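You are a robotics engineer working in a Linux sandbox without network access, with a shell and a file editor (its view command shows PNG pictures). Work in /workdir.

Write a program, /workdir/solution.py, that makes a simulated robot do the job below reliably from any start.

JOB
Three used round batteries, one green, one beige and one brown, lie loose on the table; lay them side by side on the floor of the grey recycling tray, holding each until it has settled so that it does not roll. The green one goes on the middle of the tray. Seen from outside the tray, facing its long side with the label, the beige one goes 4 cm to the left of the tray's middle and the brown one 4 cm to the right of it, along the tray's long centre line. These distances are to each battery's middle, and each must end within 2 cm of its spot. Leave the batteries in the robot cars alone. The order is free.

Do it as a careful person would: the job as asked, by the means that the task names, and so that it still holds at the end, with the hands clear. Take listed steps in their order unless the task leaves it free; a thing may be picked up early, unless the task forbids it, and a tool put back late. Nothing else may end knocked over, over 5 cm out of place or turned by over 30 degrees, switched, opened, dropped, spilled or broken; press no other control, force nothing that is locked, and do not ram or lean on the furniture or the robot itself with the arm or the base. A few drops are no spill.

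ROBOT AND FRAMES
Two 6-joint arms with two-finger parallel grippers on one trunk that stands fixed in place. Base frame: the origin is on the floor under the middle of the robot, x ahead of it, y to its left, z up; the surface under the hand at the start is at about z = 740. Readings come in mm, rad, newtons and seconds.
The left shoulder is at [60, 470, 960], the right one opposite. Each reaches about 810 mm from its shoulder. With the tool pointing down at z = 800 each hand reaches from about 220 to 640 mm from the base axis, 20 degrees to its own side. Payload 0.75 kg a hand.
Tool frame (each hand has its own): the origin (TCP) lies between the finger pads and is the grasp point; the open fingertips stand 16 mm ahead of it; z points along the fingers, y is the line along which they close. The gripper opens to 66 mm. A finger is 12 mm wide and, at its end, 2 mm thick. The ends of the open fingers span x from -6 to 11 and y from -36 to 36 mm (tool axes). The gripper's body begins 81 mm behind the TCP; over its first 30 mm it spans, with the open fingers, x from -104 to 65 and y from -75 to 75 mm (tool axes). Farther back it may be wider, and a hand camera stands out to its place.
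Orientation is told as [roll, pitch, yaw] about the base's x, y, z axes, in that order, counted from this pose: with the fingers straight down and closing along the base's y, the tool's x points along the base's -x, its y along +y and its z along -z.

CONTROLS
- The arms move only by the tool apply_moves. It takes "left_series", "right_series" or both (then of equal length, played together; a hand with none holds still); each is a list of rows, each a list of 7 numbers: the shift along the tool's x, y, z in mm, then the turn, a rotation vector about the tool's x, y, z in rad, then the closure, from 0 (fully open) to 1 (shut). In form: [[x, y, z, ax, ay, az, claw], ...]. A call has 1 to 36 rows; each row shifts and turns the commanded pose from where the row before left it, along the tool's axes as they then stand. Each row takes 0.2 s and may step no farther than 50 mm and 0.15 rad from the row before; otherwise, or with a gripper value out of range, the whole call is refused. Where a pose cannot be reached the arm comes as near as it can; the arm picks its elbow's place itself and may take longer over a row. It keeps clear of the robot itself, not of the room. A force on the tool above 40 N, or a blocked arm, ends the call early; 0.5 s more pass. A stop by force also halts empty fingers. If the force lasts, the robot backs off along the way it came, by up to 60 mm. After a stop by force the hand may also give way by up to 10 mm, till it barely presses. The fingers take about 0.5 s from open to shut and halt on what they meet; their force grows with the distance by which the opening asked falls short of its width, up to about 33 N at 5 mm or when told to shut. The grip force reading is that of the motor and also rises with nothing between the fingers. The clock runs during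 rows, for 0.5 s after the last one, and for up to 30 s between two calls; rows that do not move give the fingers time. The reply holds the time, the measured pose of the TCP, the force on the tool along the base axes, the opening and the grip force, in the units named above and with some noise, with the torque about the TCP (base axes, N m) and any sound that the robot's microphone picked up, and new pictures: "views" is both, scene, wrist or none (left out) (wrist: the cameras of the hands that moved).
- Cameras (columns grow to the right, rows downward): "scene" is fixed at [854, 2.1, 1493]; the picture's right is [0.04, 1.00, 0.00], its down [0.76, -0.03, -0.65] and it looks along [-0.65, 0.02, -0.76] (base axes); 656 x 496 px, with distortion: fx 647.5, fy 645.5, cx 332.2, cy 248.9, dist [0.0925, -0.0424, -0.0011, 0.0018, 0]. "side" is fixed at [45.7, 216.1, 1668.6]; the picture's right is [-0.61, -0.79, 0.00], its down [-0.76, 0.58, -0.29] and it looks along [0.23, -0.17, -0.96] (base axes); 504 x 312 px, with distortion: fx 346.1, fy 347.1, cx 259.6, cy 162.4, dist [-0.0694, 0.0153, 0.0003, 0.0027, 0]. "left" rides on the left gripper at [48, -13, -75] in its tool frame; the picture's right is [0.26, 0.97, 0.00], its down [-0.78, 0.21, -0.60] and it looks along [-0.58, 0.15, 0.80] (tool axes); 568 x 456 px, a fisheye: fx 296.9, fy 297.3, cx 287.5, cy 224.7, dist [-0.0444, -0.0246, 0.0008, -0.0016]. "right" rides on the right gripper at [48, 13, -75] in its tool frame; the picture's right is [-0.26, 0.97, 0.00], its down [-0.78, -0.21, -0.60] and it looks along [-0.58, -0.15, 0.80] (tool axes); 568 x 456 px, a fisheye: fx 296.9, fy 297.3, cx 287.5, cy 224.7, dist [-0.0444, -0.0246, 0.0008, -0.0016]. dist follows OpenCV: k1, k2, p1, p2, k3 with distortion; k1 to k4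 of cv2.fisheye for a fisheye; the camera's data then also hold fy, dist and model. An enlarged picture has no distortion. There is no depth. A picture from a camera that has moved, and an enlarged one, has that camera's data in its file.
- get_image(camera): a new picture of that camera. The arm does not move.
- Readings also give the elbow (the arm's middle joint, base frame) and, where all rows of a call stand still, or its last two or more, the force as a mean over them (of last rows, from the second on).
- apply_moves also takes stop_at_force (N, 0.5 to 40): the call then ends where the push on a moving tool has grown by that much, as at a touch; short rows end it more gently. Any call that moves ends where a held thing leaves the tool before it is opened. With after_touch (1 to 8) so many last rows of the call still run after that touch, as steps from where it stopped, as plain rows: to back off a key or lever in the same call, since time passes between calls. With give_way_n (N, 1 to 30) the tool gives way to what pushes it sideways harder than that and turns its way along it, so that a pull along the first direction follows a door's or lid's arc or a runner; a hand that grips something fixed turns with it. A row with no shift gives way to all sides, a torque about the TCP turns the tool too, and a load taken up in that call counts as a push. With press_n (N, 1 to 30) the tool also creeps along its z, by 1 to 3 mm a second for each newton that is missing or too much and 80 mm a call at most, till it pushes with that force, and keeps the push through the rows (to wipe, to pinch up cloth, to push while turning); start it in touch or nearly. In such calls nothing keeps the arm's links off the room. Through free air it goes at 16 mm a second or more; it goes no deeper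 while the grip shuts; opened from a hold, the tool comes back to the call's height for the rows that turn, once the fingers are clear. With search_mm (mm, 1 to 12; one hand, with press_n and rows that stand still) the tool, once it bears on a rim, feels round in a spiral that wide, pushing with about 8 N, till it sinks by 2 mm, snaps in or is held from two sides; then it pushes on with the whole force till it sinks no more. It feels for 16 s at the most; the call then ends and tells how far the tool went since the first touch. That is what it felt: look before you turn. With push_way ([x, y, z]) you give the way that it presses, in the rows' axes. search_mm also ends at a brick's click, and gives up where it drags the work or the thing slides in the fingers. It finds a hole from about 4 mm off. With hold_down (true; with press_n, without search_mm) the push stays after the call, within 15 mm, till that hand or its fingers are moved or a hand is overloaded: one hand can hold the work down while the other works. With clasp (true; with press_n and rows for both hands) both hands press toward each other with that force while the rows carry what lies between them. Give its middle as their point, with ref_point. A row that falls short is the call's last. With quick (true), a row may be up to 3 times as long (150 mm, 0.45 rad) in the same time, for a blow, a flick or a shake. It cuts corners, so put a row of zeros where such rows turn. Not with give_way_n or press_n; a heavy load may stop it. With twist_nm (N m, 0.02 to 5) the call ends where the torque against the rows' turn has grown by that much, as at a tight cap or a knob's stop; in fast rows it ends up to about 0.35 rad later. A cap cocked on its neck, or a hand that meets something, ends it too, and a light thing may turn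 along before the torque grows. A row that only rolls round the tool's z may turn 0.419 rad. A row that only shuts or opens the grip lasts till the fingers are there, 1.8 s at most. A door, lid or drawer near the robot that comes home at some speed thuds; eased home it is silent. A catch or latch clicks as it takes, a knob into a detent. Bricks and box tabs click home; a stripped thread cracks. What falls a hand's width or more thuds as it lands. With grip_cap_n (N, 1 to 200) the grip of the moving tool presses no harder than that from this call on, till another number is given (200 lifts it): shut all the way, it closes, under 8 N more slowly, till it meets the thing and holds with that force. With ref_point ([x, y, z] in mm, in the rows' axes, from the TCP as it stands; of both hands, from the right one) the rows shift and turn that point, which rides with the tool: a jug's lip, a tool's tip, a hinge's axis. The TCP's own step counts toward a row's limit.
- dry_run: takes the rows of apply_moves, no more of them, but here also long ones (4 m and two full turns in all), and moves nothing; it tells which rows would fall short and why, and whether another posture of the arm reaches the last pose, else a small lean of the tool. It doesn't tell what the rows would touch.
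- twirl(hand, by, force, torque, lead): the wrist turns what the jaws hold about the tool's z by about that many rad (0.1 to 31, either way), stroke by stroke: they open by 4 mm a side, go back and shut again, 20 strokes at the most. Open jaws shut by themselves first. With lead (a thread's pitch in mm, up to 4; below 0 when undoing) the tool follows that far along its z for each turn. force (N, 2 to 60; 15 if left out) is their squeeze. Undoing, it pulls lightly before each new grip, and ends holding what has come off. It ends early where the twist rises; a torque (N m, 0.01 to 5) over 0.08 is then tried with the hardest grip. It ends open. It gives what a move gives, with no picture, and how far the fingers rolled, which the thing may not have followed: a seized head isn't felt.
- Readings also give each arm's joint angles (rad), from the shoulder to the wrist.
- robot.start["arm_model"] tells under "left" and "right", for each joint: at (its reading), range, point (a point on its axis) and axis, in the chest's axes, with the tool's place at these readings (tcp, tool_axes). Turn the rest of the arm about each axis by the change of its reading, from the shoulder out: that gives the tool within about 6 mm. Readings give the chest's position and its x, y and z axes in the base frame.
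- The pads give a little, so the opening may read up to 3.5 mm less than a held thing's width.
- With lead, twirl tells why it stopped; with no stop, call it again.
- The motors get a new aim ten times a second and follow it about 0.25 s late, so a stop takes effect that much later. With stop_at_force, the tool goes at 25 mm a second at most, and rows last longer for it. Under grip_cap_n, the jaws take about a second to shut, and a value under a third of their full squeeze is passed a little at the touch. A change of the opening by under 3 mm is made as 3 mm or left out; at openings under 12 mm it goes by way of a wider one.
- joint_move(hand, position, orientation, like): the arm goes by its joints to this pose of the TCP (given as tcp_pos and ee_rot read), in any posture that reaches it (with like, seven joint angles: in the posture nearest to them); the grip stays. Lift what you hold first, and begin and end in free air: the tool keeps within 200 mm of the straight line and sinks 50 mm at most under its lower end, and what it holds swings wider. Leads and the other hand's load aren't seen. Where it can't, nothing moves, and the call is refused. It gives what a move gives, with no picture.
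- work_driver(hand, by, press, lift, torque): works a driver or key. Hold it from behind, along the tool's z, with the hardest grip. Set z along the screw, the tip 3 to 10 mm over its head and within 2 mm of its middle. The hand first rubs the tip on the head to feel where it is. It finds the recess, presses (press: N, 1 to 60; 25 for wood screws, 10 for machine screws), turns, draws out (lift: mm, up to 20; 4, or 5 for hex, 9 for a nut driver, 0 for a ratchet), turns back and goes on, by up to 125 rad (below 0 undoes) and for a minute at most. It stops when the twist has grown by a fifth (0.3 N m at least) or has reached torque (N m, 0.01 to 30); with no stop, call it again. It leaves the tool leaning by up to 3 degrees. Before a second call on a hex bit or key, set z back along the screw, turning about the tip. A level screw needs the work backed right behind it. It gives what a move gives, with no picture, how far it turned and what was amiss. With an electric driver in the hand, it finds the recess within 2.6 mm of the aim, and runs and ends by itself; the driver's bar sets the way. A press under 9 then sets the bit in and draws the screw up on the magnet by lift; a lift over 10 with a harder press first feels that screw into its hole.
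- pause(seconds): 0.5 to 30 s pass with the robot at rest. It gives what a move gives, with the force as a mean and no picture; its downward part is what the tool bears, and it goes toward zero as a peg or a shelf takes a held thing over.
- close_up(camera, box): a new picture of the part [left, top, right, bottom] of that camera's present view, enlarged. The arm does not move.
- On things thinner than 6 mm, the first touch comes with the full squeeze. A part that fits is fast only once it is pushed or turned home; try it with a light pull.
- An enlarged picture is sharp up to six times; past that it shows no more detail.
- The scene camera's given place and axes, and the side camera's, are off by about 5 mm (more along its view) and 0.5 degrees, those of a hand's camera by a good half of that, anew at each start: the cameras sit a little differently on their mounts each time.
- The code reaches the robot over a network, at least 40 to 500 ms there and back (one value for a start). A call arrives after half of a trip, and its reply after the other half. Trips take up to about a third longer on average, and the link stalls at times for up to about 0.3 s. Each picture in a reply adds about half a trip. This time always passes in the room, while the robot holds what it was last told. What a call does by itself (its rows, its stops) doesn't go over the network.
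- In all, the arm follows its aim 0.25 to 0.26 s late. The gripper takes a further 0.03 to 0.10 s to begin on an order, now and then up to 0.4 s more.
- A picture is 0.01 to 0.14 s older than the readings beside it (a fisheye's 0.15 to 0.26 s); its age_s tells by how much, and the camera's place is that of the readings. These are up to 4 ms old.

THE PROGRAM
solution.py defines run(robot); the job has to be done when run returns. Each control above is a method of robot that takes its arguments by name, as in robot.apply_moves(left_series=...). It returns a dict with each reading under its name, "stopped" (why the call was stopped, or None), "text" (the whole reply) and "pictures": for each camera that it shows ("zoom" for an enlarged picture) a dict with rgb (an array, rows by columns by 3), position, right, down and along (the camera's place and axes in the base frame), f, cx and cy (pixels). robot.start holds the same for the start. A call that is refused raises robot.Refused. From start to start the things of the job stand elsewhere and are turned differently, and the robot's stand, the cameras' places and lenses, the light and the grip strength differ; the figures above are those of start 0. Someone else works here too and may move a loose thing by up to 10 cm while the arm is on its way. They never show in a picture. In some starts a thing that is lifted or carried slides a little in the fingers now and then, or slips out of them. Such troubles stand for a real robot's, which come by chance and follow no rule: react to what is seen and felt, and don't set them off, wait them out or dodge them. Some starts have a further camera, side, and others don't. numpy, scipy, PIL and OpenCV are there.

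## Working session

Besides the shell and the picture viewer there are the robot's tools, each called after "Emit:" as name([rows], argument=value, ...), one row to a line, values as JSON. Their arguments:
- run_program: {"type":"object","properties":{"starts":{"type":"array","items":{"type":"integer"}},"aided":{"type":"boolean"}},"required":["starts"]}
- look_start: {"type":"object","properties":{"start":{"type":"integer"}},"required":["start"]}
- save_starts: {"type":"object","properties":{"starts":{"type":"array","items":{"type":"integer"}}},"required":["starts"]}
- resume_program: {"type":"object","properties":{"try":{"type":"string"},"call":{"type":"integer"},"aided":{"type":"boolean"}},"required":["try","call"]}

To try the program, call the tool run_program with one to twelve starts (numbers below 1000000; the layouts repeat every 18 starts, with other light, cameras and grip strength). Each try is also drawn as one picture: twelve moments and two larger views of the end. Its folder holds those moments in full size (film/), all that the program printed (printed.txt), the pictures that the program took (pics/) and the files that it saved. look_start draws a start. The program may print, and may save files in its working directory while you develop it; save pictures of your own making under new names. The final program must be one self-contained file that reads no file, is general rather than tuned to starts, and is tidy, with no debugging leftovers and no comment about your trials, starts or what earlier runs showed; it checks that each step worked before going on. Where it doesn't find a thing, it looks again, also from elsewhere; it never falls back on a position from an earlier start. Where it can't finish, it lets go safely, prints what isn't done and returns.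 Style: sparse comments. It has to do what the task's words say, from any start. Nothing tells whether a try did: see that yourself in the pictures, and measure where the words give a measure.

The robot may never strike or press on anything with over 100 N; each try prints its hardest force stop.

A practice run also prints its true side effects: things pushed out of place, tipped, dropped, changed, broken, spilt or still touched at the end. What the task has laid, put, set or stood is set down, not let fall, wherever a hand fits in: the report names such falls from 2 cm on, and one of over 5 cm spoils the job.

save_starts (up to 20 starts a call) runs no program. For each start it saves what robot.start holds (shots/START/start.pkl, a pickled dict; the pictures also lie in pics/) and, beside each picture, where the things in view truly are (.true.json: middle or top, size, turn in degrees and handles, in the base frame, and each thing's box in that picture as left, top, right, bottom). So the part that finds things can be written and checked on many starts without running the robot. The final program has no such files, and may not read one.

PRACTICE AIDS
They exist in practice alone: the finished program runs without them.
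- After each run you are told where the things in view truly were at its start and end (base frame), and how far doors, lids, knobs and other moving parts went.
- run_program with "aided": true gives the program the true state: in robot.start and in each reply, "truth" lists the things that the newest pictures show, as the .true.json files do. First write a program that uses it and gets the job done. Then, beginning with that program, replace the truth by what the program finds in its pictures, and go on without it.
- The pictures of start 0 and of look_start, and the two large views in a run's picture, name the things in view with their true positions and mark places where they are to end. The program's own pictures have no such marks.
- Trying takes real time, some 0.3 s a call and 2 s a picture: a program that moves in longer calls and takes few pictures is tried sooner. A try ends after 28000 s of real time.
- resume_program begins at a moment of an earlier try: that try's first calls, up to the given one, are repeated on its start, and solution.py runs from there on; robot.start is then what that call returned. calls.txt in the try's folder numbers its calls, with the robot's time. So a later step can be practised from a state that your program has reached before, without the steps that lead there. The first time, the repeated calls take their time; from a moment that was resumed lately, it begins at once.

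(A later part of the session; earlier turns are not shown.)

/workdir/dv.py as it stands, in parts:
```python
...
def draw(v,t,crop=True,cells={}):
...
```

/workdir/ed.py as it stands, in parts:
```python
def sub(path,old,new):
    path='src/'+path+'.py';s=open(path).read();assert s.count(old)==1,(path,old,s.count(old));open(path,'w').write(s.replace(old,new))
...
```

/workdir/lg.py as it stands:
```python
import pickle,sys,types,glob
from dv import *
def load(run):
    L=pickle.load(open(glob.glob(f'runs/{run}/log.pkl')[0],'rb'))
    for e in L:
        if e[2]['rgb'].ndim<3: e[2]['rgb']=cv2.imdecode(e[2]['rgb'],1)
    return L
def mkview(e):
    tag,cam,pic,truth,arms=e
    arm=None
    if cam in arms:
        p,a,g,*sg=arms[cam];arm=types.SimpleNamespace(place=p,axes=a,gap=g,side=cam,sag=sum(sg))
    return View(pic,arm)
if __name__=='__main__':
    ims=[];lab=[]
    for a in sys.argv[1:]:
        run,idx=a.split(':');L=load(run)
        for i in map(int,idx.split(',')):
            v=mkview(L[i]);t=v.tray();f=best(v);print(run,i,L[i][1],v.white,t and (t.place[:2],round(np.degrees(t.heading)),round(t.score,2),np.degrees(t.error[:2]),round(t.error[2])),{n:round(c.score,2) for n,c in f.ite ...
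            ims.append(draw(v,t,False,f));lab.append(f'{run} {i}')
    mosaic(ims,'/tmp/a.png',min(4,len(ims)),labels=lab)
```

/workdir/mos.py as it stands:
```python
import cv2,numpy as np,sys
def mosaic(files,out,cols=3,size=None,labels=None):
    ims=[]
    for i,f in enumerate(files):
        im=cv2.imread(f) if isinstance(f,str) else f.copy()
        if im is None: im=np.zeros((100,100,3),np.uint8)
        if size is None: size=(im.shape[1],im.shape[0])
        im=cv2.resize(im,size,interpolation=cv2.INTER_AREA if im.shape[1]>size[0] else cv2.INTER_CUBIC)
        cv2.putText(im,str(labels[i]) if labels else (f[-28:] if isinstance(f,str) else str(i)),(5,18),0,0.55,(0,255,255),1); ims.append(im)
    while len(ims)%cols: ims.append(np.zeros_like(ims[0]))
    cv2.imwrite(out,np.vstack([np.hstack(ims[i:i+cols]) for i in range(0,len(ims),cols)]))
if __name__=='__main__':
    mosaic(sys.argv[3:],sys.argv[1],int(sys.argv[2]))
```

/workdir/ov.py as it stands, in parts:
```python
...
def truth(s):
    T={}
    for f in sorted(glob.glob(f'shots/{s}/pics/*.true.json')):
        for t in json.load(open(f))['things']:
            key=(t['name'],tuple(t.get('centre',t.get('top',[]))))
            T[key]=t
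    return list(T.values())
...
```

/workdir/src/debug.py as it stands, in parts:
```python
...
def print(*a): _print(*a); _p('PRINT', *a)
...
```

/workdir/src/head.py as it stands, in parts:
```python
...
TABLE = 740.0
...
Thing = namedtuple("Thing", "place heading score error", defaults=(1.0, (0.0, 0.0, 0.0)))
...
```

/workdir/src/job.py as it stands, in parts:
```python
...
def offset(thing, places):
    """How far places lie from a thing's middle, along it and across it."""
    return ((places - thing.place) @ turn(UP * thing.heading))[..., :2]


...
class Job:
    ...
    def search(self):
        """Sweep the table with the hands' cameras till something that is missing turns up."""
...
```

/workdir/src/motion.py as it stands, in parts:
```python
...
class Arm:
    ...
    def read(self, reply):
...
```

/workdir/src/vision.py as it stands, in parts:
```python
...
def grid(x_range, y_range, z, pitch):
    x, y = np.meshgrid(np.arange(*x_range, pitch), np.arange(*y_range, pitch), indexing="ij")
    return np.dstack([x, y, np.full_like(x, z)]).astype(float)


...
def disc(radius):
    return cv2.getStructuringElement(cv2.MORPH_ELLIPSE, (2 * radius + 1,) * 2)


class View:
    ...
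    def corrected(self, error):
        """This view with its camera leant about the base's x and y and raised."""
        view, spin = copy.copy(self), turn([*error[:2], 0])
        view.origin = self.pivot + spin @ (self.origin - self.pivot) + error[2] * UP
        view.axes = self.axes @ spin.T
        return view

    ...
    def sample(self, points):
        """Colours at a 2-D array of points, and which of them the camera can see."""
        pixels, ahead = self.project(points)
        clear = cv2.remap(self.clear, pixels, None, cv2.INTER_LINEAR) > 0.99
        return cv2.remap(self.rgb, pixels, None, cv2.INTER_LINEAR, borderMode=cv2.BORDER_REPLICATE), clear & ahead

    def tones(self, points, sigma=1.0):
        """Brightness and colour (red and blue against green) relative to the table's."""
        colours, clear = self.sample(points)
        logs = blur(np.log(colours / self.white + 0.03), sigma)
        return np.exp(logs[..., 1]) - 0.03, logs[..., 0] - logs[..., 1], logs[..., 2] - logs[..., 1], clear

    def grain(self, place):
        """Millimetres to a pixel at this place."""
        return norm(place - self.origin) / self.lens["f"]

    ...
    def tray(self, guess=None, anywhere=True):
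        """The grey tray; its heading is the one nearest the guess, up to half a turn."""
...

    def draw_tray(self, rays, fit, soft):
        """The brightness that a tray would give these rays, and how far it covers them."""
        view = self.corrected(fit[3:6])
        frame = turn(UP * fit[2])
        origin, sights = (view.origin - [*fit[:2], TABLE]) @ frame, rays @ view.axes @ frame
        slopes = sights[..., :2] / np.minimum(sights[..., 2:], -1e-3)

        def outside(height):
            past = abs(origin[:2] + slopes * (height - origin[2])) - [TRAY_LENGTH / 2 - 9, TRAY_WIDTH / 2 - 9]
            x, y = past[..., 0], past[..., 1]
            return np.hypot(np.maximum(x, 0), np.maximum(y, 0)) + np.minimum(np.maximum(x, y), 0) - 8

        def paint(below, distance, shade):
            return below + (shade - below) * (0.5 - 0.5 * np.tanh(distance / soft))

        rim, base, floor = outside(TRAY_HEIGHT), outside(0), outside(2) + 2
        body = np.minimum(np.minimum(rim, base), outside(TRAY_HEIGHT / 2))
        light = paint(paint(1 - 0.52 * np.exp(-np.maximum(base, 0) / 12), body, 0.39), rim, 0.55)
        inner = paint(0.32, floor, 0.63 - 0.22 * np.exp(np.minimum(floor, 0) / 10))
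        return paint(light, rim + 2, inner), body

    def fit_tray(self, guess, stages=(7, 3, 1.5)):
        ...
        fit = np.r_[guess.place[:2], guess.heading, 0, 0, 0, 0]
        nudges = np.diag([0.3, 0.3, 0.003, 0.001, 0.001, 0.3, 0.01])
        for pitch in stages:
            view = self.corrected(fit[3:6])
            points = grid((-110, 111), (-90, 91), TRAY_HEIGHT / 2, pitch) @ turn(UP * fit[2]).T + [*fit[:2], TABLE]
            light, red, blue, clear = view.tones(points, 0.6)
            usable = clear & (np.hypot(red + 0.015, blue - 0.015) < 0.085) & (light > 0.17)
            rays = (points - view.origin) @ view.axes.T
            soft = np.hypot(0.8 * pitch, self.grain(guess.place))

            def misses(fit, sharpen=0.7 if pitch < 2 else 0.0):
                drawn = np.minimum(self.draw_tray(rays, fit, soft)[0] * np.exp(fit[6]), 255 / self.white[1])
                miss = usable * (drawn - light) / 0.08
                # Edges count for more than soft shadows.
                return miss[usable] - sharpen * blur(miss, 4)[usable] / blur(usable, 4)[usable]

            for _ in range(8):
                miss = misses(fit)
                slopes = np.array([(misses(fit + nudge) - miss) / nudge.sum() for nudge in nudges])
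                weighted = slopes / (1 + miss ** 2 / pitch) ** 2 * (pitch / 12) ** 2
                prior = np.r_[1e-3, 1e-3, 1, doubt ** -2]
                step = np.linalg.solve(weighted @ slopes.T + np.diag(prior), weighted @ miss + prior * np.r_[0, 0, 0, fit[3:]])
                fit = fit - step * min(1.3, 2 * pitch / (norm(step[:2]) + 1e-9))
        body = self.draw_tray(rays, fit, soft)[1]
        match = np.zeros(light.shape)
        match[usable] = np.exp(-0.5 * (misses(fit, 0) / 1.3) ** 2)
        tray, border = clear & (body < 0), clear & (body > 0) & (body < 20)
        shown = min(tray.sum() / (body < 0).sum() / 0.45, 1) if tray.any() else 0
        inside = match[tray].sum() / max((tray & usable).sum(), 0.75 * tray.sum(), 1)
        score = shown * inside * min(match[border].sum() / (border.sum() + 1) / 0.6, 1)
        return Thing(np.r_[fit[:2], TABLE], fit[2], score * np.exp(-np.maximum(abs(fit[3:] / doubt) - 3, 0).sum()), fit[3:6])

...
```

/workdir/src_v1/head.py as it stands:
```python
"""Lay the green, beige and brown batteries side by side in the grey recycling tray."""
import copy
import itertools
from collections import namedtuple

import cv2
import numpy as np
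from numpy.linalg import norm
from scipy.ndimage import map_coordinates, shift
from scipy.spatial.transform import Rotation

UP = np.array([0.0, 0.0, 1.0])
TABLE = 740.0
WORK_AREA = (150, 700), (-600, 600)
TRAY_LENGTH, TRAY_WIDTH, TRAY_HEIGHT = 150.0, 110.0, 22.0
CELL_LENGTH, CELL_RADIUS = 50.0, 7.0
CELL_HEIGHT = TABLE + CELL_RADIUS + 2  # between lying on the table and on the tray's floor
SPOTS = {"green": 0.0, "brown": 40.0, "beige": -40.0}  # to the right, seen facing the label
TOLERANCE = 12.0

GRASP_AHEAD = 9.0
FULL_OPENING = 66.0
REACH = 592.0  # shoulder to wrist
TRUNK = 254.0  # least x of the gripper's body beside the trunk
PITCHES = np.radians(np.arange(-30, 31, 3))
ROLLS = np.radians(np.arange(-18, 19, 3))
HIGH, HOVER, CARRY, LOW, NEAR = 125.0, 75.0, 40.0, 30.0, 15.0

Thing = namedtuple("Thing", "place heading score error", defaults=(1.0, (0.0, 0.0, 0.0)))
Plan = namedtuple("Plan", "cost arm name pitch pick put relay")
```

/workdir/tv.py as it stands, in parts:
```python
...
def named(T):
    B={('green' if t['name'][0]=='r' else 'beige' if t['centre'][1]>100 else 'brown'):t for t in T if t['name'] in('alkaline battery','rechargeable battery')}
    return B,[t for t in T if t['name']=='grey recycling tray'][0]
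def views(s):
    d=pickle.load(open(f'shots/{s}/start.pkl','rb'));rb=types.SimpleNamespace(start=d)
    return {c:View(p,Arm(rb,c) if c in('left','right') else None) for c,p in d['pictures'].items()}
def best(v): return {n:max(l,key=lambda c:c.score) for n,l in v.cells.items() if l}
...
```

View /tmp/a.png

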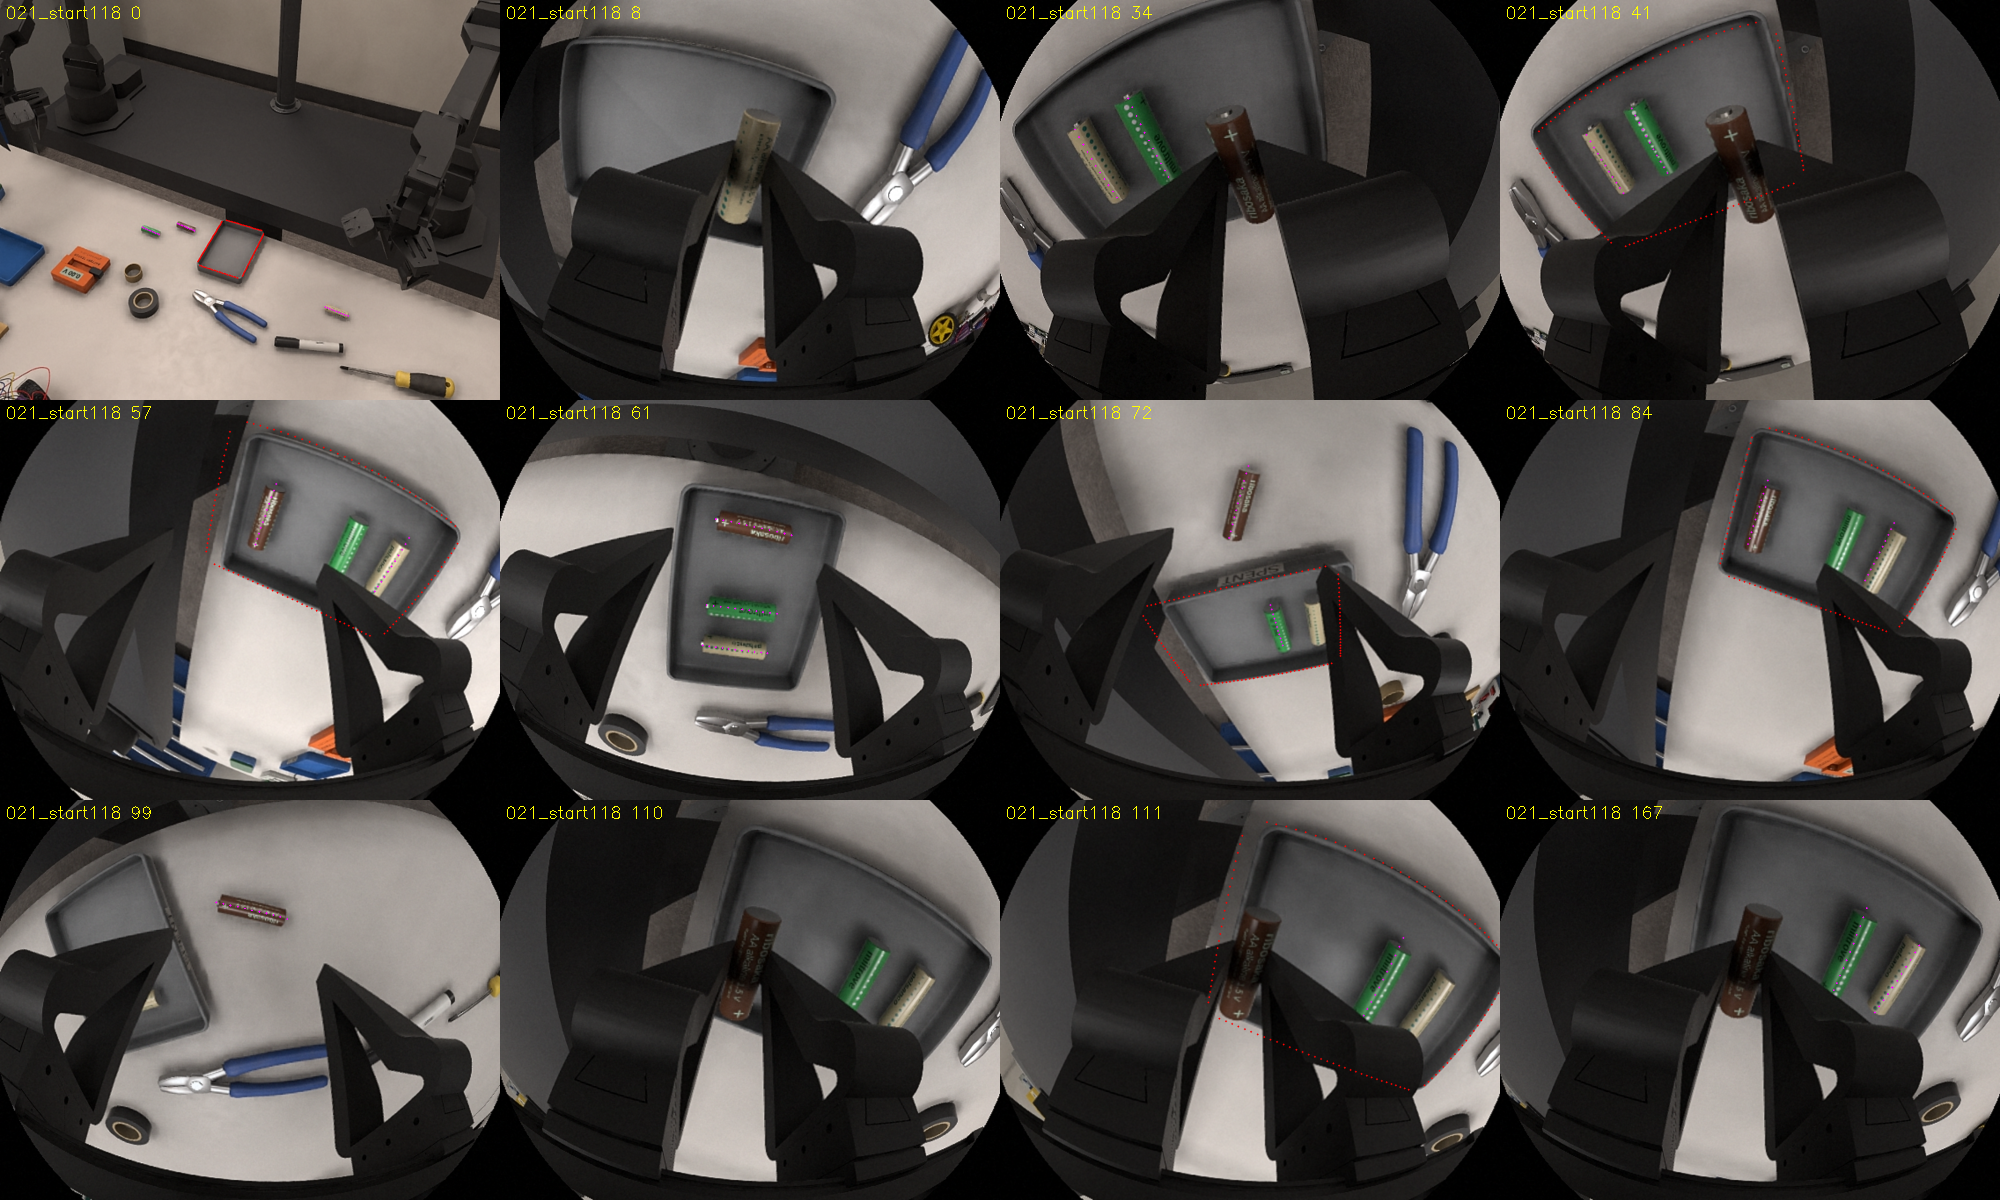

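```bash
cd /workdir; cat tv.py; ls shots | wc -l; ls runs | tr '\n' ' '; cat t19.py; cat t17.py
```

```text
import pickle,sys,time,types
exec(open('src/head.py').read()+open('src/motion.py').read()+open('src/vision.py').read())
from ov import truth
np.set_printoptions(precision=1,suppress=True,linewidth=200)
def named(T):
    B={('green' if t['name'][0]=='r' else 'beige' if t['centre'][1]>100 else 'brown'):t for t in T if t['name'] in('alkaline battery','rechargeable battery')}
    return B,[t for t in T if t['name']=='grey recycling tray'][0]
def views(s):
    d=pickle.load(open(f'shots/{s}/start.pkl','rb'));rb=types.SimpleNamespace(start=d)
    return {c:View(p,Arm(rb,c) if c in('left','right') else None) for c,p in d['pictures'].items()}
def best(v): return {n:max(l,key=lambda c:c.score) for n,l in v.cells.items() if l}
def one(s):
    B,tr=named(truth(s));out=[]
    for c,v in views(s).items():
        if c in('left','right'): continue
        F=v.cells;t=v.tray()
        for n in B:
            vis=v.sample(np.array([[B[n]['centre']]]))[1].all()
            for f in F[n]: out.append((s,c,n,norm((f.place-B[n]['centre'])[:2]),np.degrees(wrap(f.heading-np.pi/2,np.pi)),f.score,f.place))
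            if vis and not F[n]: out.append((s,c,n,np.nan,np.nan,0,None))
        if t: out.append((s,c,'tray',norm((t.place-tr['centre'])[:2]),np.degrees(wrap(t.heading-np.radians(tr['yaw']),np.pi)),t.score,t.place))
        else: out.append((s,c,'tray',np.nan,np.nan,0,None))
    return out
if __name__=='__main__':
    from multiprocessing import Pool
    cv2.setNumThreads(1)
    t0=time.time();R=sum(Pool(2).map(one,range(int(sys.argv[1]),int(sys.argv[2]))),[]);print(time.time()-t0)
    for cams in(['scene'],['side']):
        for n in('green','brown','beige','tray'):
            r=[x for x in R if x[1] in cams and x[2]==n];e=np.array([x[3:6] for x in r]);ok=e[:,0]<30
            print(cams,n,ok.sum(),'err',np.percentile(e[ok,0],[50,90,100]),'yaw',np.percentile(abs(e[ok,1]),[50,90,100]),'score',100*np.percentile(e[ok,2],[0,10,50]),'miss',[x[0] for x in r if np.isnan(x[3])])
            for x in r:
                if x[3]>30 or abs(x[4])>15: print('    BAD',x[:3],np.array(x[3:5]),round(x[5],2),x[6])
78
002_start0 003_start0 004_start0 004_start9 008_start10 009_start10 010_start10 011_start0 011_start14 011_start8 012_start0 013_start10 013_start13 013_start14 013_start8 014_start10 014_start11 014_start13 014_start2 015_start10 016_start10 017_start10 018_start10 019_start1 019_start12 019_start15 019_start16 019_start17 019_start3 019_start4 019_start5 019_start6 019_start7 020_start19 020_start20 020_start23 020_start25 021_start108 021_start110 021_start116 021_start117 021_start118 021_start119 021_start121 021_start122 from t17 import *
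u=lambda d:np.array([np.cos(np.radians(d)),np.sin(np.radians(d))])
vv=lambda s:np.array([float(x) for x in s.split()])
C=[]
for run,((t,*B),first) in T.items():
    if first: continue
    R={}
    for seg in open(f'runs/{run}/debug.txt').read().split('PLAN ')[1:]:
        m=re.match(r"\('(\w+)', '(\w+)', \S+, (-?\d+), array\(.*?\), (-?\d+), array\(.*?\), (-?\d+), None",seg)
        if not m or 'shut' not in seg: continue
        n,arm,p,h0,h1=m.groups();h0=int(h0);h1=int(h1);pre,post=seg.split('shut',1)
        if 'eased' not in post: continue
        mm=re.search(r"at \[(.*?)\].*'%s': '\[(.*?)\] (-?\d+)d"%n,pre.strip().split('\n')[-2]);off=(vv(mm[2])-vv(re.match(r' \[(.*?)\]',post)[1])[:2])@u(h0)
        k={'green':0,'beige':-40,'brown':40}[n];e=np.array(B[['green','beige','brown'].index(n)])-(np.array(t[:2])+k*u(t[2]))
        i=int(re.findall(r'#(\d+) tray \[',post.split('touch')[0])[-1]);implied=vv(re.search(r'eased \[(.*?)\]',post)[1])[:2]+off*u(h1)-e
        R[n]=([d for d in D if d[0]==run and d[1]==i][0],k,implied,h1)
    C+=R.values()
def f(c):
    (run,i,e,tr,g),k,implied,h=c;g=Thing(*g);t=mkview(e).tray(g._replace(place=g.place+[3,-3,0]),anywhere=False)
    x=(t.place+k*unit(t.heading))[:2]-implied if t else np.full(2,np.nan);return x@u(h),x@u(h+90)
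src=open('src/vision.py').read();import lg
for var in sys.argv[1:]:
    s=src
    for ch in filter(None,var.split(';;')):
        a,b=ch.split('=>');assert a in s,a;s=s.replace(a,b)
    g=dict(globals());exec(s,g);lg.View=g['View']
    with Pool(2) as p: A=np.array(p.map(f,C))
    print(var[-40:],len(A),'mean',np.nanmean(A,0),'sd',np.nanstd(A,0),'worst',np.sort(norm(A,axis=1))[-5:])
import sys,re
from lg import *
from multiprocessing import Pool
exec(open('src/job.py').read().split('class Job')[0])
T={1:((349,39,-172),(346,38),(391,43),(309,31)),3:((352,-23,15),(348,-23),(306,-24),(386,-12)),4:((388,109,-176),(390,109),(431,115),(347,107)),5:((349,18,-9),(348,23),(308,26),(386,16)),6:((343,120,157),(341,113),(380,101),(306,132)),7:((365,60,173),(357,60),(406,56),(318,58)),12:((326,72,-6),(321,67),(288,73),(369,68)),15:((308,138,-163),(302,136),(341,150),(272,125)),16:((389,106,-166),(391,107),(427,115),(352,101)),17:((338,2,40),(344,9),(307,-26),(372,33))}
T={f'019_start{s}':(v,0) for s,v in T.items()}
T['020_start19']=(((350,34,-172),(343,43),(384,50),(311,44)),60);T['020_start23']=(((348,18,-9),(345,21),(313,30),(386,9)),66);T['020_start20']=(((290,32,-105),(288,35),(297,75),(279,-6)),50);T['020_start25']=(((365,58,173),(369,59),(405,54),(316,65)),31)
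import os
if not os.path.exists('/tmp/t17.pkl'):
    D=[]
    for run,(tr,first) in T.items():
        L=load(run);last=-9
        for m in re.finditer(r'#(\d+) tray \[(.*?)\] (-?\d+)d',open(f'runs/{run}/debug.txt').read()):
            i=int(m[1])
            if i<first or (i==last+1 and L[i][4][L[i][1]][2]>60 and L[last][4][L[last][1]][2]>60): continue
            last=i;D.append((run,i,L[i],tr,Thing(np.r_[[float(x) for x in m[2].split()],TABLE],np.radians(int(m[3])))))
    pickle.dump([d[:4]+(tuple(d[4]),) for d in D],open('/tmp/t17.pkl','wb'))
D=pickle.load(open('/tmp/t17.pkl','rb'))
def one(d):
    run,i,e,tr,g=d;v=mkview(e);g=Thing(*g);t=v.tray(g._replace(place=g.place+[3,-3,0]),anywhere=False)
    if not t: return (run,i,e[4][e[1]][2],np.nan,np.nan,0,0)
    F=best(v.corrected(t.error));true=Thing(np.r_[tr[0][:2],TABLE],np.radians(tr[0][2]));errs=[]
    for n,p in zip(('green','beige','brown'),tr[1:]):
        if n in F and F[n].score>0.6:
            x=offset(t,F[n].place)-offset(true,np.r_[p,0])
            if norm(x)<14: errs.append(turn(UP*t.heading)@np.r_[x,0])
    if not errs: return (run,i,e[4][e[1]][2],np.inf,np.inf,t.score,t.error[2])
    x=np.mean(errs,0);h=level(-v.arm.axes[:,0]);return (run,i,e[4][e[1]][2],x@h,x@np.cross(UP,h),t.score,t.error[2])
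def report(tag):
    with Pool(8) as p: R=p.map(one,D)
    for nm,sel in (('carry',lambda r:r[2]<30),('hover',lambda r:r[2]>30)):
        A=np.array([r[3:] for r in R if sel(r)]);ok=np.isfinite(A[:,0])
        print(tag,nm,f"n{ok.sum()} lost{np.isnan(A[:,0]).sum()} mean {A[ok,:2].mean(0)} sd {A[ok,:2].std(0)} max {norm(A[ok,:2],axis=1).max():.1f} score {A[:,2].mean():.2f} min {A[:,2].min():.2f} dz {A[:,3].mean():.1f}")
    return R
if __name__=='__main__':
    src=open('src/vision.py').read()
    for var in sys.argv[1:] or ['']:
        s=src
        for ch in filter(None,var.split(';;')):
            a,b=ch.split('=>');assert a in s,a;s=s.replace(a,b)
        import lg;g=dict(globals());exec(s,g);lg.View=g['View'];R=report(var[-50:])
        print('   ',[(r[0][9:],r[1],round(r[3],1),round(r[4],1)) for r in sorted([r for r in R if np.isfinite(r[3])],key=lambda r:-np.hypot(r[3],r[4]))[:4]].__repr__().replace('np.float64',''))
```

```bash
cd /workdir; export OMP_NUM_THREADS=1 OPENBLAS_NUM_THREADS=1; cat > t20.py <<'E'
from tv import *
from mos import mosaic
ims=[];lab=[]
for s in list(range(18)):
    v=views(s)['scene'];P=grid((100,420),(-500,500),TABLE,2);l,r,b,c=v.tones(P,1)
    ok=c&(l>0.7)&(np.hypot(r,b)<0.08)
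    ok=cv2.morphologyEx(ok.astype(np.uint8),cv2.MORPH_OPEN,disc(3))>0
    xs=[(P[0,j,1],P[ok[:,j].argmax(),j,0]) for j in range(100,400) if ok[:,j].any()];xs=np.array(xs)
    w=np.ones(len(xs))
    for _ in range(30):
        k=np.polyfit(xs[:,0],xs[:,1],1,w=w);e=xs[:,1]-np.polyval(k,xs[:,0]);w=1/np.sqrt(1+(e/2)**2)/(1+(e>4)*3)
    B,tr=named(truth(s));a=np.radians(tr['yaw']);near=tr['centre'][0]-75*abs(np.cos(a))-55*abs(np.sin(a))
    print(s,'edge',round(k[1]),'deg',round(np.degrees(k[0]),1),'tray',tr['centre'][:2],tr['yaw'],'gap',round(near-np.polyval(k,tr['centre'][1])))
    ims.append(cv2.resize(v.sample(P)[0].astype(np.uint8)[...,::-1],(500,160)));lab.append(str(s))
mosaic(ims,'/tmp/a.png',3,labels=lab)
E
python t20.py
```

```text
0 edge 289 deg -0.3 tray [369.0, 47.0] 64.0 gap -2
1 edge 242 deg 0.4 tray [349.0, 39.0] -172.0 gap 24
2 edge 237 deg 0.3 tray [290.0, 31.0] -105.0 gap -20
3 edge 229 deg 0.3 tray [352.0, -24.0] 15.0 gap 36
4 edge 287 deg -0.5 tray [387.0, 110.0] -176.0 gap 22
5 edge 297 deg -0.4 tray [348.0, 19.0] -9.0 gap -32
6 edge 195 deg -1.0 tray [342.0, 121.0] 157.0 gap 59
7 edge 240 deg 0.2 tray [364.0, 59.0] 173.0 gap 43
8 edge 193 deg 0.0 tray [341.0, 168.0] 5.0 gap 68
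9 edge 260 deg 0.3 tray [349.0, 135.0] 104.0 gap 16
10 edge 192 deg 0.4 tray [272.0, 65.0] -177.0 gap 2
11 edge 229 deg 0.3 tray [419.0, 99.0] 133.0 gap 98
12 edge 228 deg -0.0 tray [326.0, 72.0] -6.0 gap 18
13 edge 233 deg 0.2 tray [385.0, 73.0] 129.0 gap 61
14 edge 184 deg -0.1 tray [318.0, -59.0] 128.0 gap 44
15 edge 239 deg -0.3 tray [308.0, 139.0] -163.0 gap -19
16 edge 249 deg 0.3 tray [388.0, 107.0] -166.0 gap 52
17 edge 194 deg -0.1 tray [337.0, 1.0] 40.0 gap 50
```

View /tmp/a.png

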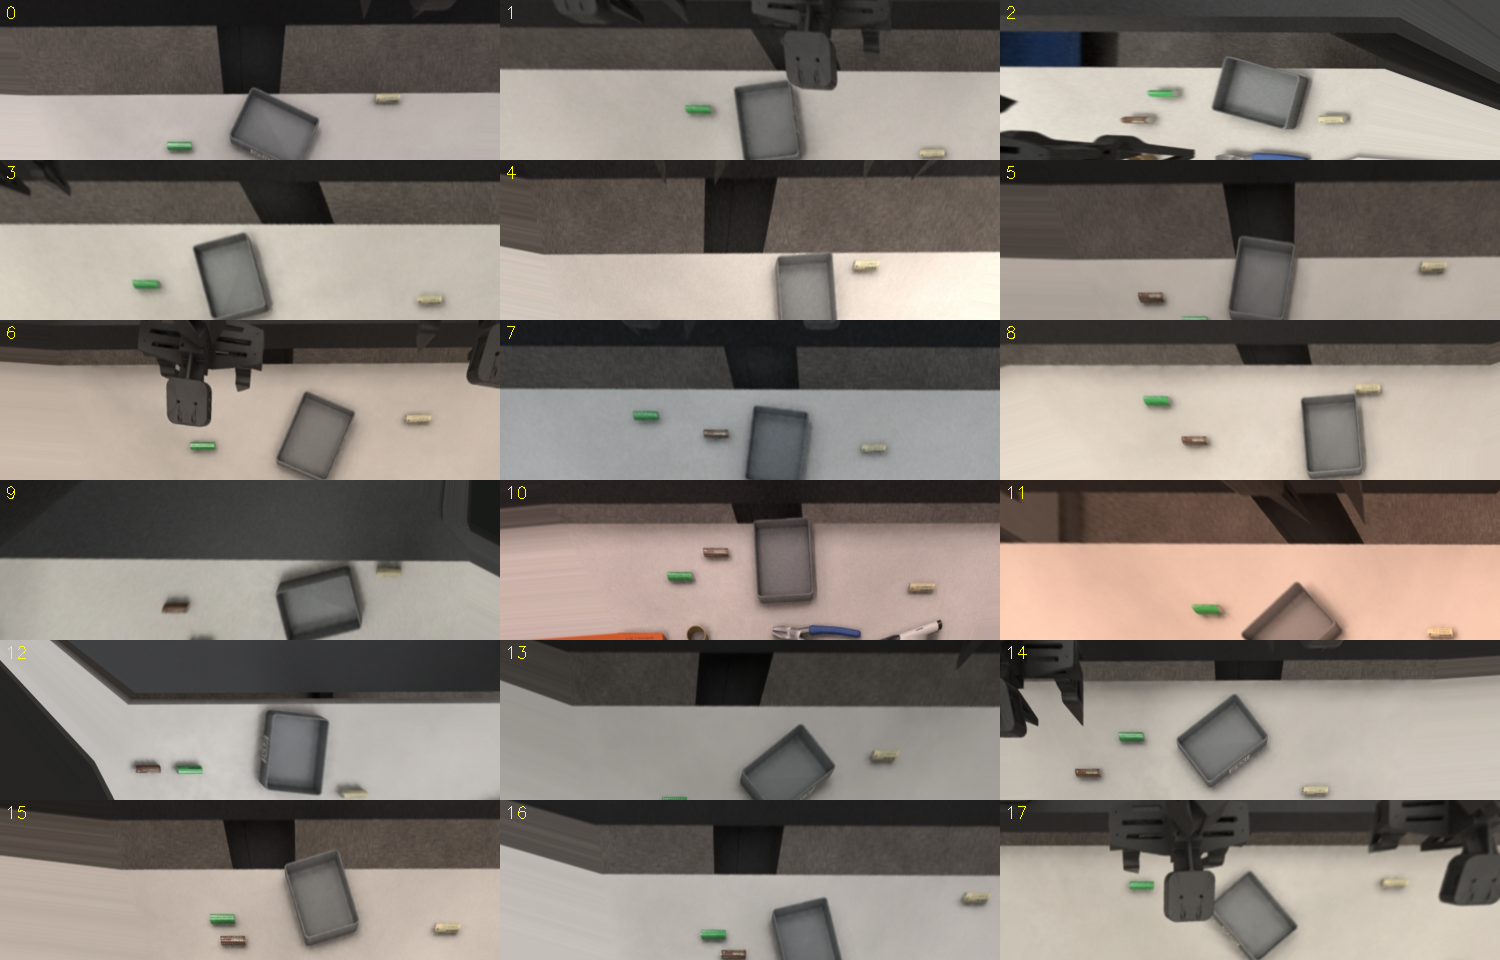

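```bash
cd /workdir; export OMP_NUM_THREADS=1 OPENBLAS_NUM_THREADS=1; cp -r src src_v3; cat > t21.py <<'E'
from lg import *
L=load(sys.argv[1]);g=None
for i,e in enumerate(L):
    if e[1]==sys.argv[2] and (len(sys.argv)<4 or int(e[0])<int(sys.argv[3])):
        t=mkview(e).tray(g,anywhere=g is None);g=t or g;print(i,e[0],t and (t.place[:2],round(np.degrees(t.heading),1),round(t.score,2)))
E
python t21.py 021_start118 scene 720; python t21.py 021_start118 side 720; cat ed.py
```

```text
0 11 (array([264.4,  50.4]), np.float64(3.5), np.float64(0.87))
12 97 (array([264.2,  50.2]), np.float64(3.5), np.float64(0.82))
25 172 (array([264.2,  50.5]), np.float64(3.5), np.float64(0.79))
35 211 (array([263.6,  50.5]), np.float64(3.2), np.float64(0.63))
38 216 (array([263.2,  50.3]), np.float64(3.3), np.float64(0.7))
44 264 (array([264.3,  50.4]), np.float64(3.5), np.float64(0.79))
52 296 None
58 342 (array([268.8,  49.6]), np.float64(3.7), np.float64(0.75))
70 427 (array([267.9,  48.5]), np.float64(3.9), np.float64(0.79))
81 472 (array([267.4,  50.5]), np.float64(2.2), np.float64(0.61))
86 513 (array([275. ,  45.3]), np.float64(4.3), np.float64(0.77))
100 606 (array([274.2,  44.6]), np.float64(4.6), np.float64(0.83))
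112 654 None
115 661 (array([274.3,  44.6]), np.float64(4.7), np.float64(0.83))
118 666 (array([274.3,  44.6]), np.float64(4.7), np.float64(0.83))
121 670 (array([274.2,  44.6]), np.float64(4.7), np.float64(0.83))
123 713 (array([274.2,  44.6]), np.float64(4.7), np.float64(0.83))
1 11 (array([269.6,  74.5]), np.float64(3.2), np.float64(0.9))
13 97 (array([269.6,  74.4]), np.float64(3.4), np.float64(0.86))
26 172 (array([269.7,  74.5]), np.float64(3.2), np.float64(0.82))
36 211 None
39 216 None
45 264 (array([269.7,  74.5]), np.float64(3.2), np.float64(0.82))
53 296 None
59 342 (array([273.3,  73.7]), np.float64(3.3), np.float64(0.76))
71 427 (array([273.4,  72.7]), np.float64(3.5), np.float64(0.83))
82 472 None
87 513 (array([279.1,  69.5]), np.float64(3.9), np.float64(0.79))
101 606 (array([279.2,  68.9]), np.float64(4.1), np.float64(0.86))
113 654 None
116 661 (array([279.2,  68.9]), np.float64(4.1), np.float64(0.86))
119 666 (array([279.2,  68.8]), np.float64(4.1), np.float64(0.86))
122 670 (array([279.2,  68.8]), np.float64(4.1), np.float64(0.86))
124 713 (array([279.2,  68.9]), np.float64(4.1), np.float64(0.86))
def sub(path,old,new):
    path='src/'+path+'.py';s=open(path).read();assert s.count(old)==1,(path,old,s.count(old));open(path,'w').write(s.replace(old,new))
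def between(path,start,end,new):
    path='src/'+path+'.py';s=open(path).read();assert s.count(start)==1,(path,start,s.count(start))
    i=s.index(start);j=len(s) if end is None else s.index(end,i+len(start));open(path,'w').write(s[:i]+new+s[j:])
```

```bash
cd /workdir; export OMP_NUM_THREADS=1 OPENBLAS_NUM_THREADS=1; python - <<'E'
from ed import *
sub('vision','def draw_tray(self, rays, fit, soft):','def draw_tray(self, rays, fit, soft, beyond):')
sub('vision','''        light = paint(paint(1 - 0.52 * np.exp(-np.maximum(base, 0) / 12), body, 0.39), rim, 0.55)
''','''        ground = np.where(beyond, 0.4, 1 - 0.52 * np.exp(-np.maximum(base, 0) / 12))
        light = paint(paint(ground, body, 0.39), rim, 0.55)
''')
sub('vision','''            soft = np.hypot(0.8 * pitch, self.grain(guess.place))
''','''            soft = np.hypot(0.8 * pitch, self.grain(guess.place))
            # The tray may overhang the table's near edge.
            table = points[usable & (light > 0.8), 0]
            beyond = points[..., 0] < (np.percentile(table, 0.5) if table.size else 0)
''')
sub('vision','drawn = np.minimum(self.draw_tray(rays, fit, soft)[0]','drawn = np.minimum(self.draw_tray(rays, fit, soft, beyond)[0]')
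sub('vision','body = self.draw_tray(rays, fit, soft)[1]','body = self.draw_tray(rays, fit, soft, beyond)[1]')
sub('vision','min(match[border].sum() / (border.sum() + 1) / 0.6, 1)','min(match[border & ~beyond].sum() / (border.sum() + 1) / 0.6, 1)')
E
cat > t22.py <<'E'
import re
from lg import *
from multiprocessing import Pool
# refit logged hand views from the logged guess; print offsets of batteries in the tray frame
exec(open('src/job.py').read().split('class Job')[0])
def cases(run):
    L=load(run);g=None;out=[]
    for ln in open(f'runs/{run}/debug.txt'):
        m=re.search(r"'tray': '\[(.*?)\] (-?\d+)d",ln)
        if m and 'survey' in ln and g is None: g=Thing(np.r_[[float(x) for x in m[1].split()],TABLE],np.radians(int(m[2])))
        m=re.search(r'#(\d+) tray (None|\[(.*?)\] (-?\d+)d s([\d.]+))',ln)
        if m:
            out.append((run,int(m[1]),L[int(m[1])],g,m[2]))
            if m[3]: g=Thing(np.r_[[float(x) for x in m[3].split()],TABLE],np.radians(int(m[4])))
    return out
def one(c):
    run,i,e,g,old=c;v=mkview(e);t=v.tray(g,anywhere=False)
    s=f"{run} {i} {e[1]} gap{v.arm.gap:.0f} old {old:28s} new "
    if not t: return s+'None',draw(v,t,False)
    F=best(v.corrected(t.error))
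    return s+f"{t.place[:2]} {np.degrees(t.heading):.0f} s{t.score:.2f} {np.r_[np.degrees(t.error[:2]),t.error[2]]} "+' '.join(f"{n}{offset(t,c.place)}" for n,c in F.items() if c.score>0.5 and norm(offset(t,c.place))<80),draw(v,t,False,F)
if __name__=='__main__':
    run,*sel=sys.argv[1].split(':');C=cases(run)
    with Pool(2) as p: R=p.map(one,C)
    print('\n'.join(r[0] for r in R))
    if sel:
        k=[j for j,c in enumerate(C) if str(c[1]) in sel[0].split(',')];mosaic([R[j][1] for j in k],'/tmp/a.png',4,labels=[str(C[j][1]) for j in k])
E
python t22.py 021_start118:8,34,41,51,57,60,72,79,102,110,111,167
```

```text
021_start118 8 left gap13 old [265.9  61.5] 180d s0.66     new None
021_start118 9 left gap13 old [266.9  61. ] 180d s0.69     new None
021_start118 10 left gap66 old [267.2  54.2] 181d s0.83     new [266.5  53.8] 182 s0.84 [-2.6  1.9  3. ] beige[-38.    5.3]
021_start118 11 left gap66 old [267.2  54.2] 181d s0.83     new [266.5  53.8] 182 s0.84 [-2.7  1.9  2.9] beige[-37.9   5.3]
021_start118 21 right gap13 old [271.7  74.9] 181d s0.65     new [271.8  74.9] 181 s0.65 [ 0.8  0.2 -1.9] 
021_start118 22 right gap13 old [271.7  70.5] 180d s0.68     new [271.1  70.6] 180 s0.61 [-1.2 -0.1 -2.3] 
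021_start118 23 right gap66 old [273.   80.3] 181d s0.82     new [271.   80.6] 180 s0.82 [ 2.6 -0.5 -1.1] green[-5.5  5.1] beige[-39.2   5.8]
021_start118 24 right gap66 old [273.2  80.4] 181d s0.82     new [271.2  80.8] 180 s0.82 [ 2.7 -0.4 -1.3] green[-5.7  5.4] beige[-39.    5.8]
021_start118 34 right gap13 old None                         new None
021_start118 37 right gap13 old None                         new [270.7  69.3] 179 s0.59 [-1.   0.2 -1.4] green[-6.4  3.3] beige[-41.1   2.3]
021_start118 40 right gap13 old [268.5  69.3] 180d s0.63     new [270.3  69.6] 180 s0.63 [-1.3  0.3 -1.1] green[-6.3  3.9] beige[-40.3   3.6]
021_start118 41 right gap13 old [264.4  74.1] 179d s0.61     new [271.3  71.1] 179 s0.65 [-0.9  0.5 -0.8] green[-6.3  4.8] beige[-40.5   4.8]
021_start118 42 right gap13 old [272.8  69.5] 180d s0.67     new [271.4  69.4] 180 s0.63 [-1.3  0.3 -0.6] green[-6.3  4.1] beige[-40.4   4.6]
021_start118 43 right gap13 old [266.6  73.7] 180d s0.62     new [271.3  73.9] 179 s0.61 [-0.4  0.4 -0.8] green[-6.3  6.8] beige[-40.4   6.8]
021_start118 51 left gap13 old None                         new None
021_start118 54 left gap13 old [259.1  59.2] 179d s0.60     new [270.3  58. ] 179 s0.62 [ 0.9 -1.9  1.9] 
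021_start118 55 left gap13 old [259.2  58.3] 180d s0.59     new [271.1  58. ] 180 s0.62 [ 1.2 -2.1  2. ] green[-4.4  6.9] beige[-39.5   8.4]
021_start118 56 left gap66 old [263.4  54.8] 179d s0.67     new [275.9  57.2] 181 s0.73 [ 0.5 -1.9  3.2] brown[52.6  8.6]
021_start118 57 left gap66 old [270.7  55.7] 180d s0.71     new [276.1  57.2] 181 s0.75 [ 0.6 -2.   3.2] brown[52.7  8.6]
021_start118 60 left gap66 old None                         new None
021_start118 61 left gap66 old [286.   57.7] 182d s0.59     new None
021_start118 62 left gap66 old [285.5  57.8] 182d s0.59     new None
021_start118 68 left gap66 old [265.2  64.2] 177d s0.62     new [279.   56.3] 181 s0.81 [-1.9 -2.3  5.7] 
021_start118 69 left gap66 old [265.6  63.8] 178d s0.64     new [279.   56.1] 181 s0.82 [-1.9 -2.2  5.5] 
021_start118 72 left gap66 old [257.   60.4] 179d s0.68     new [268.2  58.8] 181 s0.81 [-0.5  0.7  3.6] green[-6.6  8.5]
021_start118 73 left gap66 old [260.1  60.2] 179d s0.72     new [268.5  58.8] 181 s0.81 [-0.5  0.6  3.5] green[-6.4  8.2]
021_start118 79 left gap13 old [262.5  53.7] 181d s0.58     new None
021_start118 80 left gap13 old None                         new [276.   52.8] 182 s0.60 [ 0.5 -2.3  2.8] 
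021_start118 83 left gap13 old [264.   51.9] 182d s0.64     new [274.7  52.6] 182 s0.66 [ 0.4 -2.1  1.7] green[-8.1  1.5] beige[-44.4   6.1]
021_start118 84 left gap66 old [284.4  48.1] 182d s0.76     new [280.4  48.3] 181 s0.72 [-1.1 -1.2  4.2] brown[54.2  9.8] beige[-40.4   5. ]
021_start118 85 left gap66 old [284.6  48.2] 181d s0.77     new [280.1  48. ] 181 s0.74 [-1.2 -1.2  4. ] brown[54.3  9.5] beige[-40.4   5.4]
021_start118 88 left gap66 old [293.7  53.4] 182d s0.64     new [293.3  53.3] 182 s0.61 [ 0.3 -2.6  6.9] green[-3.2  2.6] brown[58.1  7.7] beige[-40.1   2.3]
021_start118 89 left gap66 old [293.8  53.7] 182d s0.63     new [293.2  53.5] 182 s0.60 [ 0.4 -2.5  7. ] green[-3.2  2.9] brown[58.   7.8] beige[-40.2   2.2]
021_start118 95 left gap66 old [277.6  54.5] 181d s0.76     new [278.  53.] 183 s0.85 [-2.2  0.1  3.1] 
021_start118 96 left gap66 old [282.5  51.6] 182d s0.85     new [278.3  52.4] 183 s0.86 [-2.2  0.1  3.2] 
021_start118 97 left gap66 old [284.5  51.8] 184d s0.82     new [278.3  52.9] 183 s0.85 [-2.2 -0.1  3.1] 
021_start118 98 left gap66 old [283.3  51.3] 183d s0.86     new [279.3  52.6] 183 s0.86 [-2.2 -0.1  3.5] 
021_start118 99 left gap66 old [283.8  50.4] 183d s0.87     new [278.9  53.1] 183 s0.85 [-2.2 -0.   3.1] 
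021_start118 102 left gap66 old [254.2  55.2] 180d s0.62     new [272.6  54.3] 182 s0.76 [-0.3  0.8  4. ] green[-4.5  8.4]
021_start118 103 left gap66 old [256.5  55.4] 180d s0.63     new [272.5  54.4] 182 s0.78 [-0.3  0.9  3.9] green[-4.5  8.5]
021_start118 109 left gap13 old [270.3  50.5] 183d s0.60     new [281.5  51.2] 182 s0.67 [-0.2 -2.3  3. ] 
021_start118 110 left gap13 old [261.6  49. ] 181d s0.60     new [287.8  49.3] 182 s0.71 [ 0.5 -3.7  3.7] 
021_start118 111 left gap13 old None                         new [288.8  49.7] 182 s0.67 [-0.  -4.   4.2] 
021_start118 114 left gap13 old None                         new None
021_start118 117 left gap13 old None                         new None
021_start118 120 left gap13 old None                         new None
021_start118 158 left gap66 old [277.4  47. ] 181d s0.76     new [280.2  48. ] 181 s0.78 [-1.4 -0.2  7.2] green[-5.3  4.3] beige[-39.6   5.7]
021_start118 159 left gap66 old [277.5  46.8] 181d s0.76     new [280.2  48.1] 181 s0.77 [-1.3 -0.1  7.2] green[-5.3  4.3] beige[-39.4   5.3]
021_start118 167 left gap13 old [282.   48.6] 182d s0.72     new [284.  49.] 182 s0.69 [ 0.5 -3.1  3. ] green[-3.   1.8] beige[-39.5   7.7]
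021_start118 168 left gap66 old [287.8  45.4] 182d s0.81     new [285.2  45.1] 182 s0.79 [-1.6 -1.7  3.6] green[-3.6  5.4] brown[38.5  6.6] beige[-38.1   5.9]
021_start118 169 left gap66 old [287.9  45.6] 182d s0.81     new [285.4  45.3] 182 s0.79 [-1.5 -1.8  3.5] green[-3.6  5.3] brown[38.5  6.8] beige[-38.1   5.8]
```

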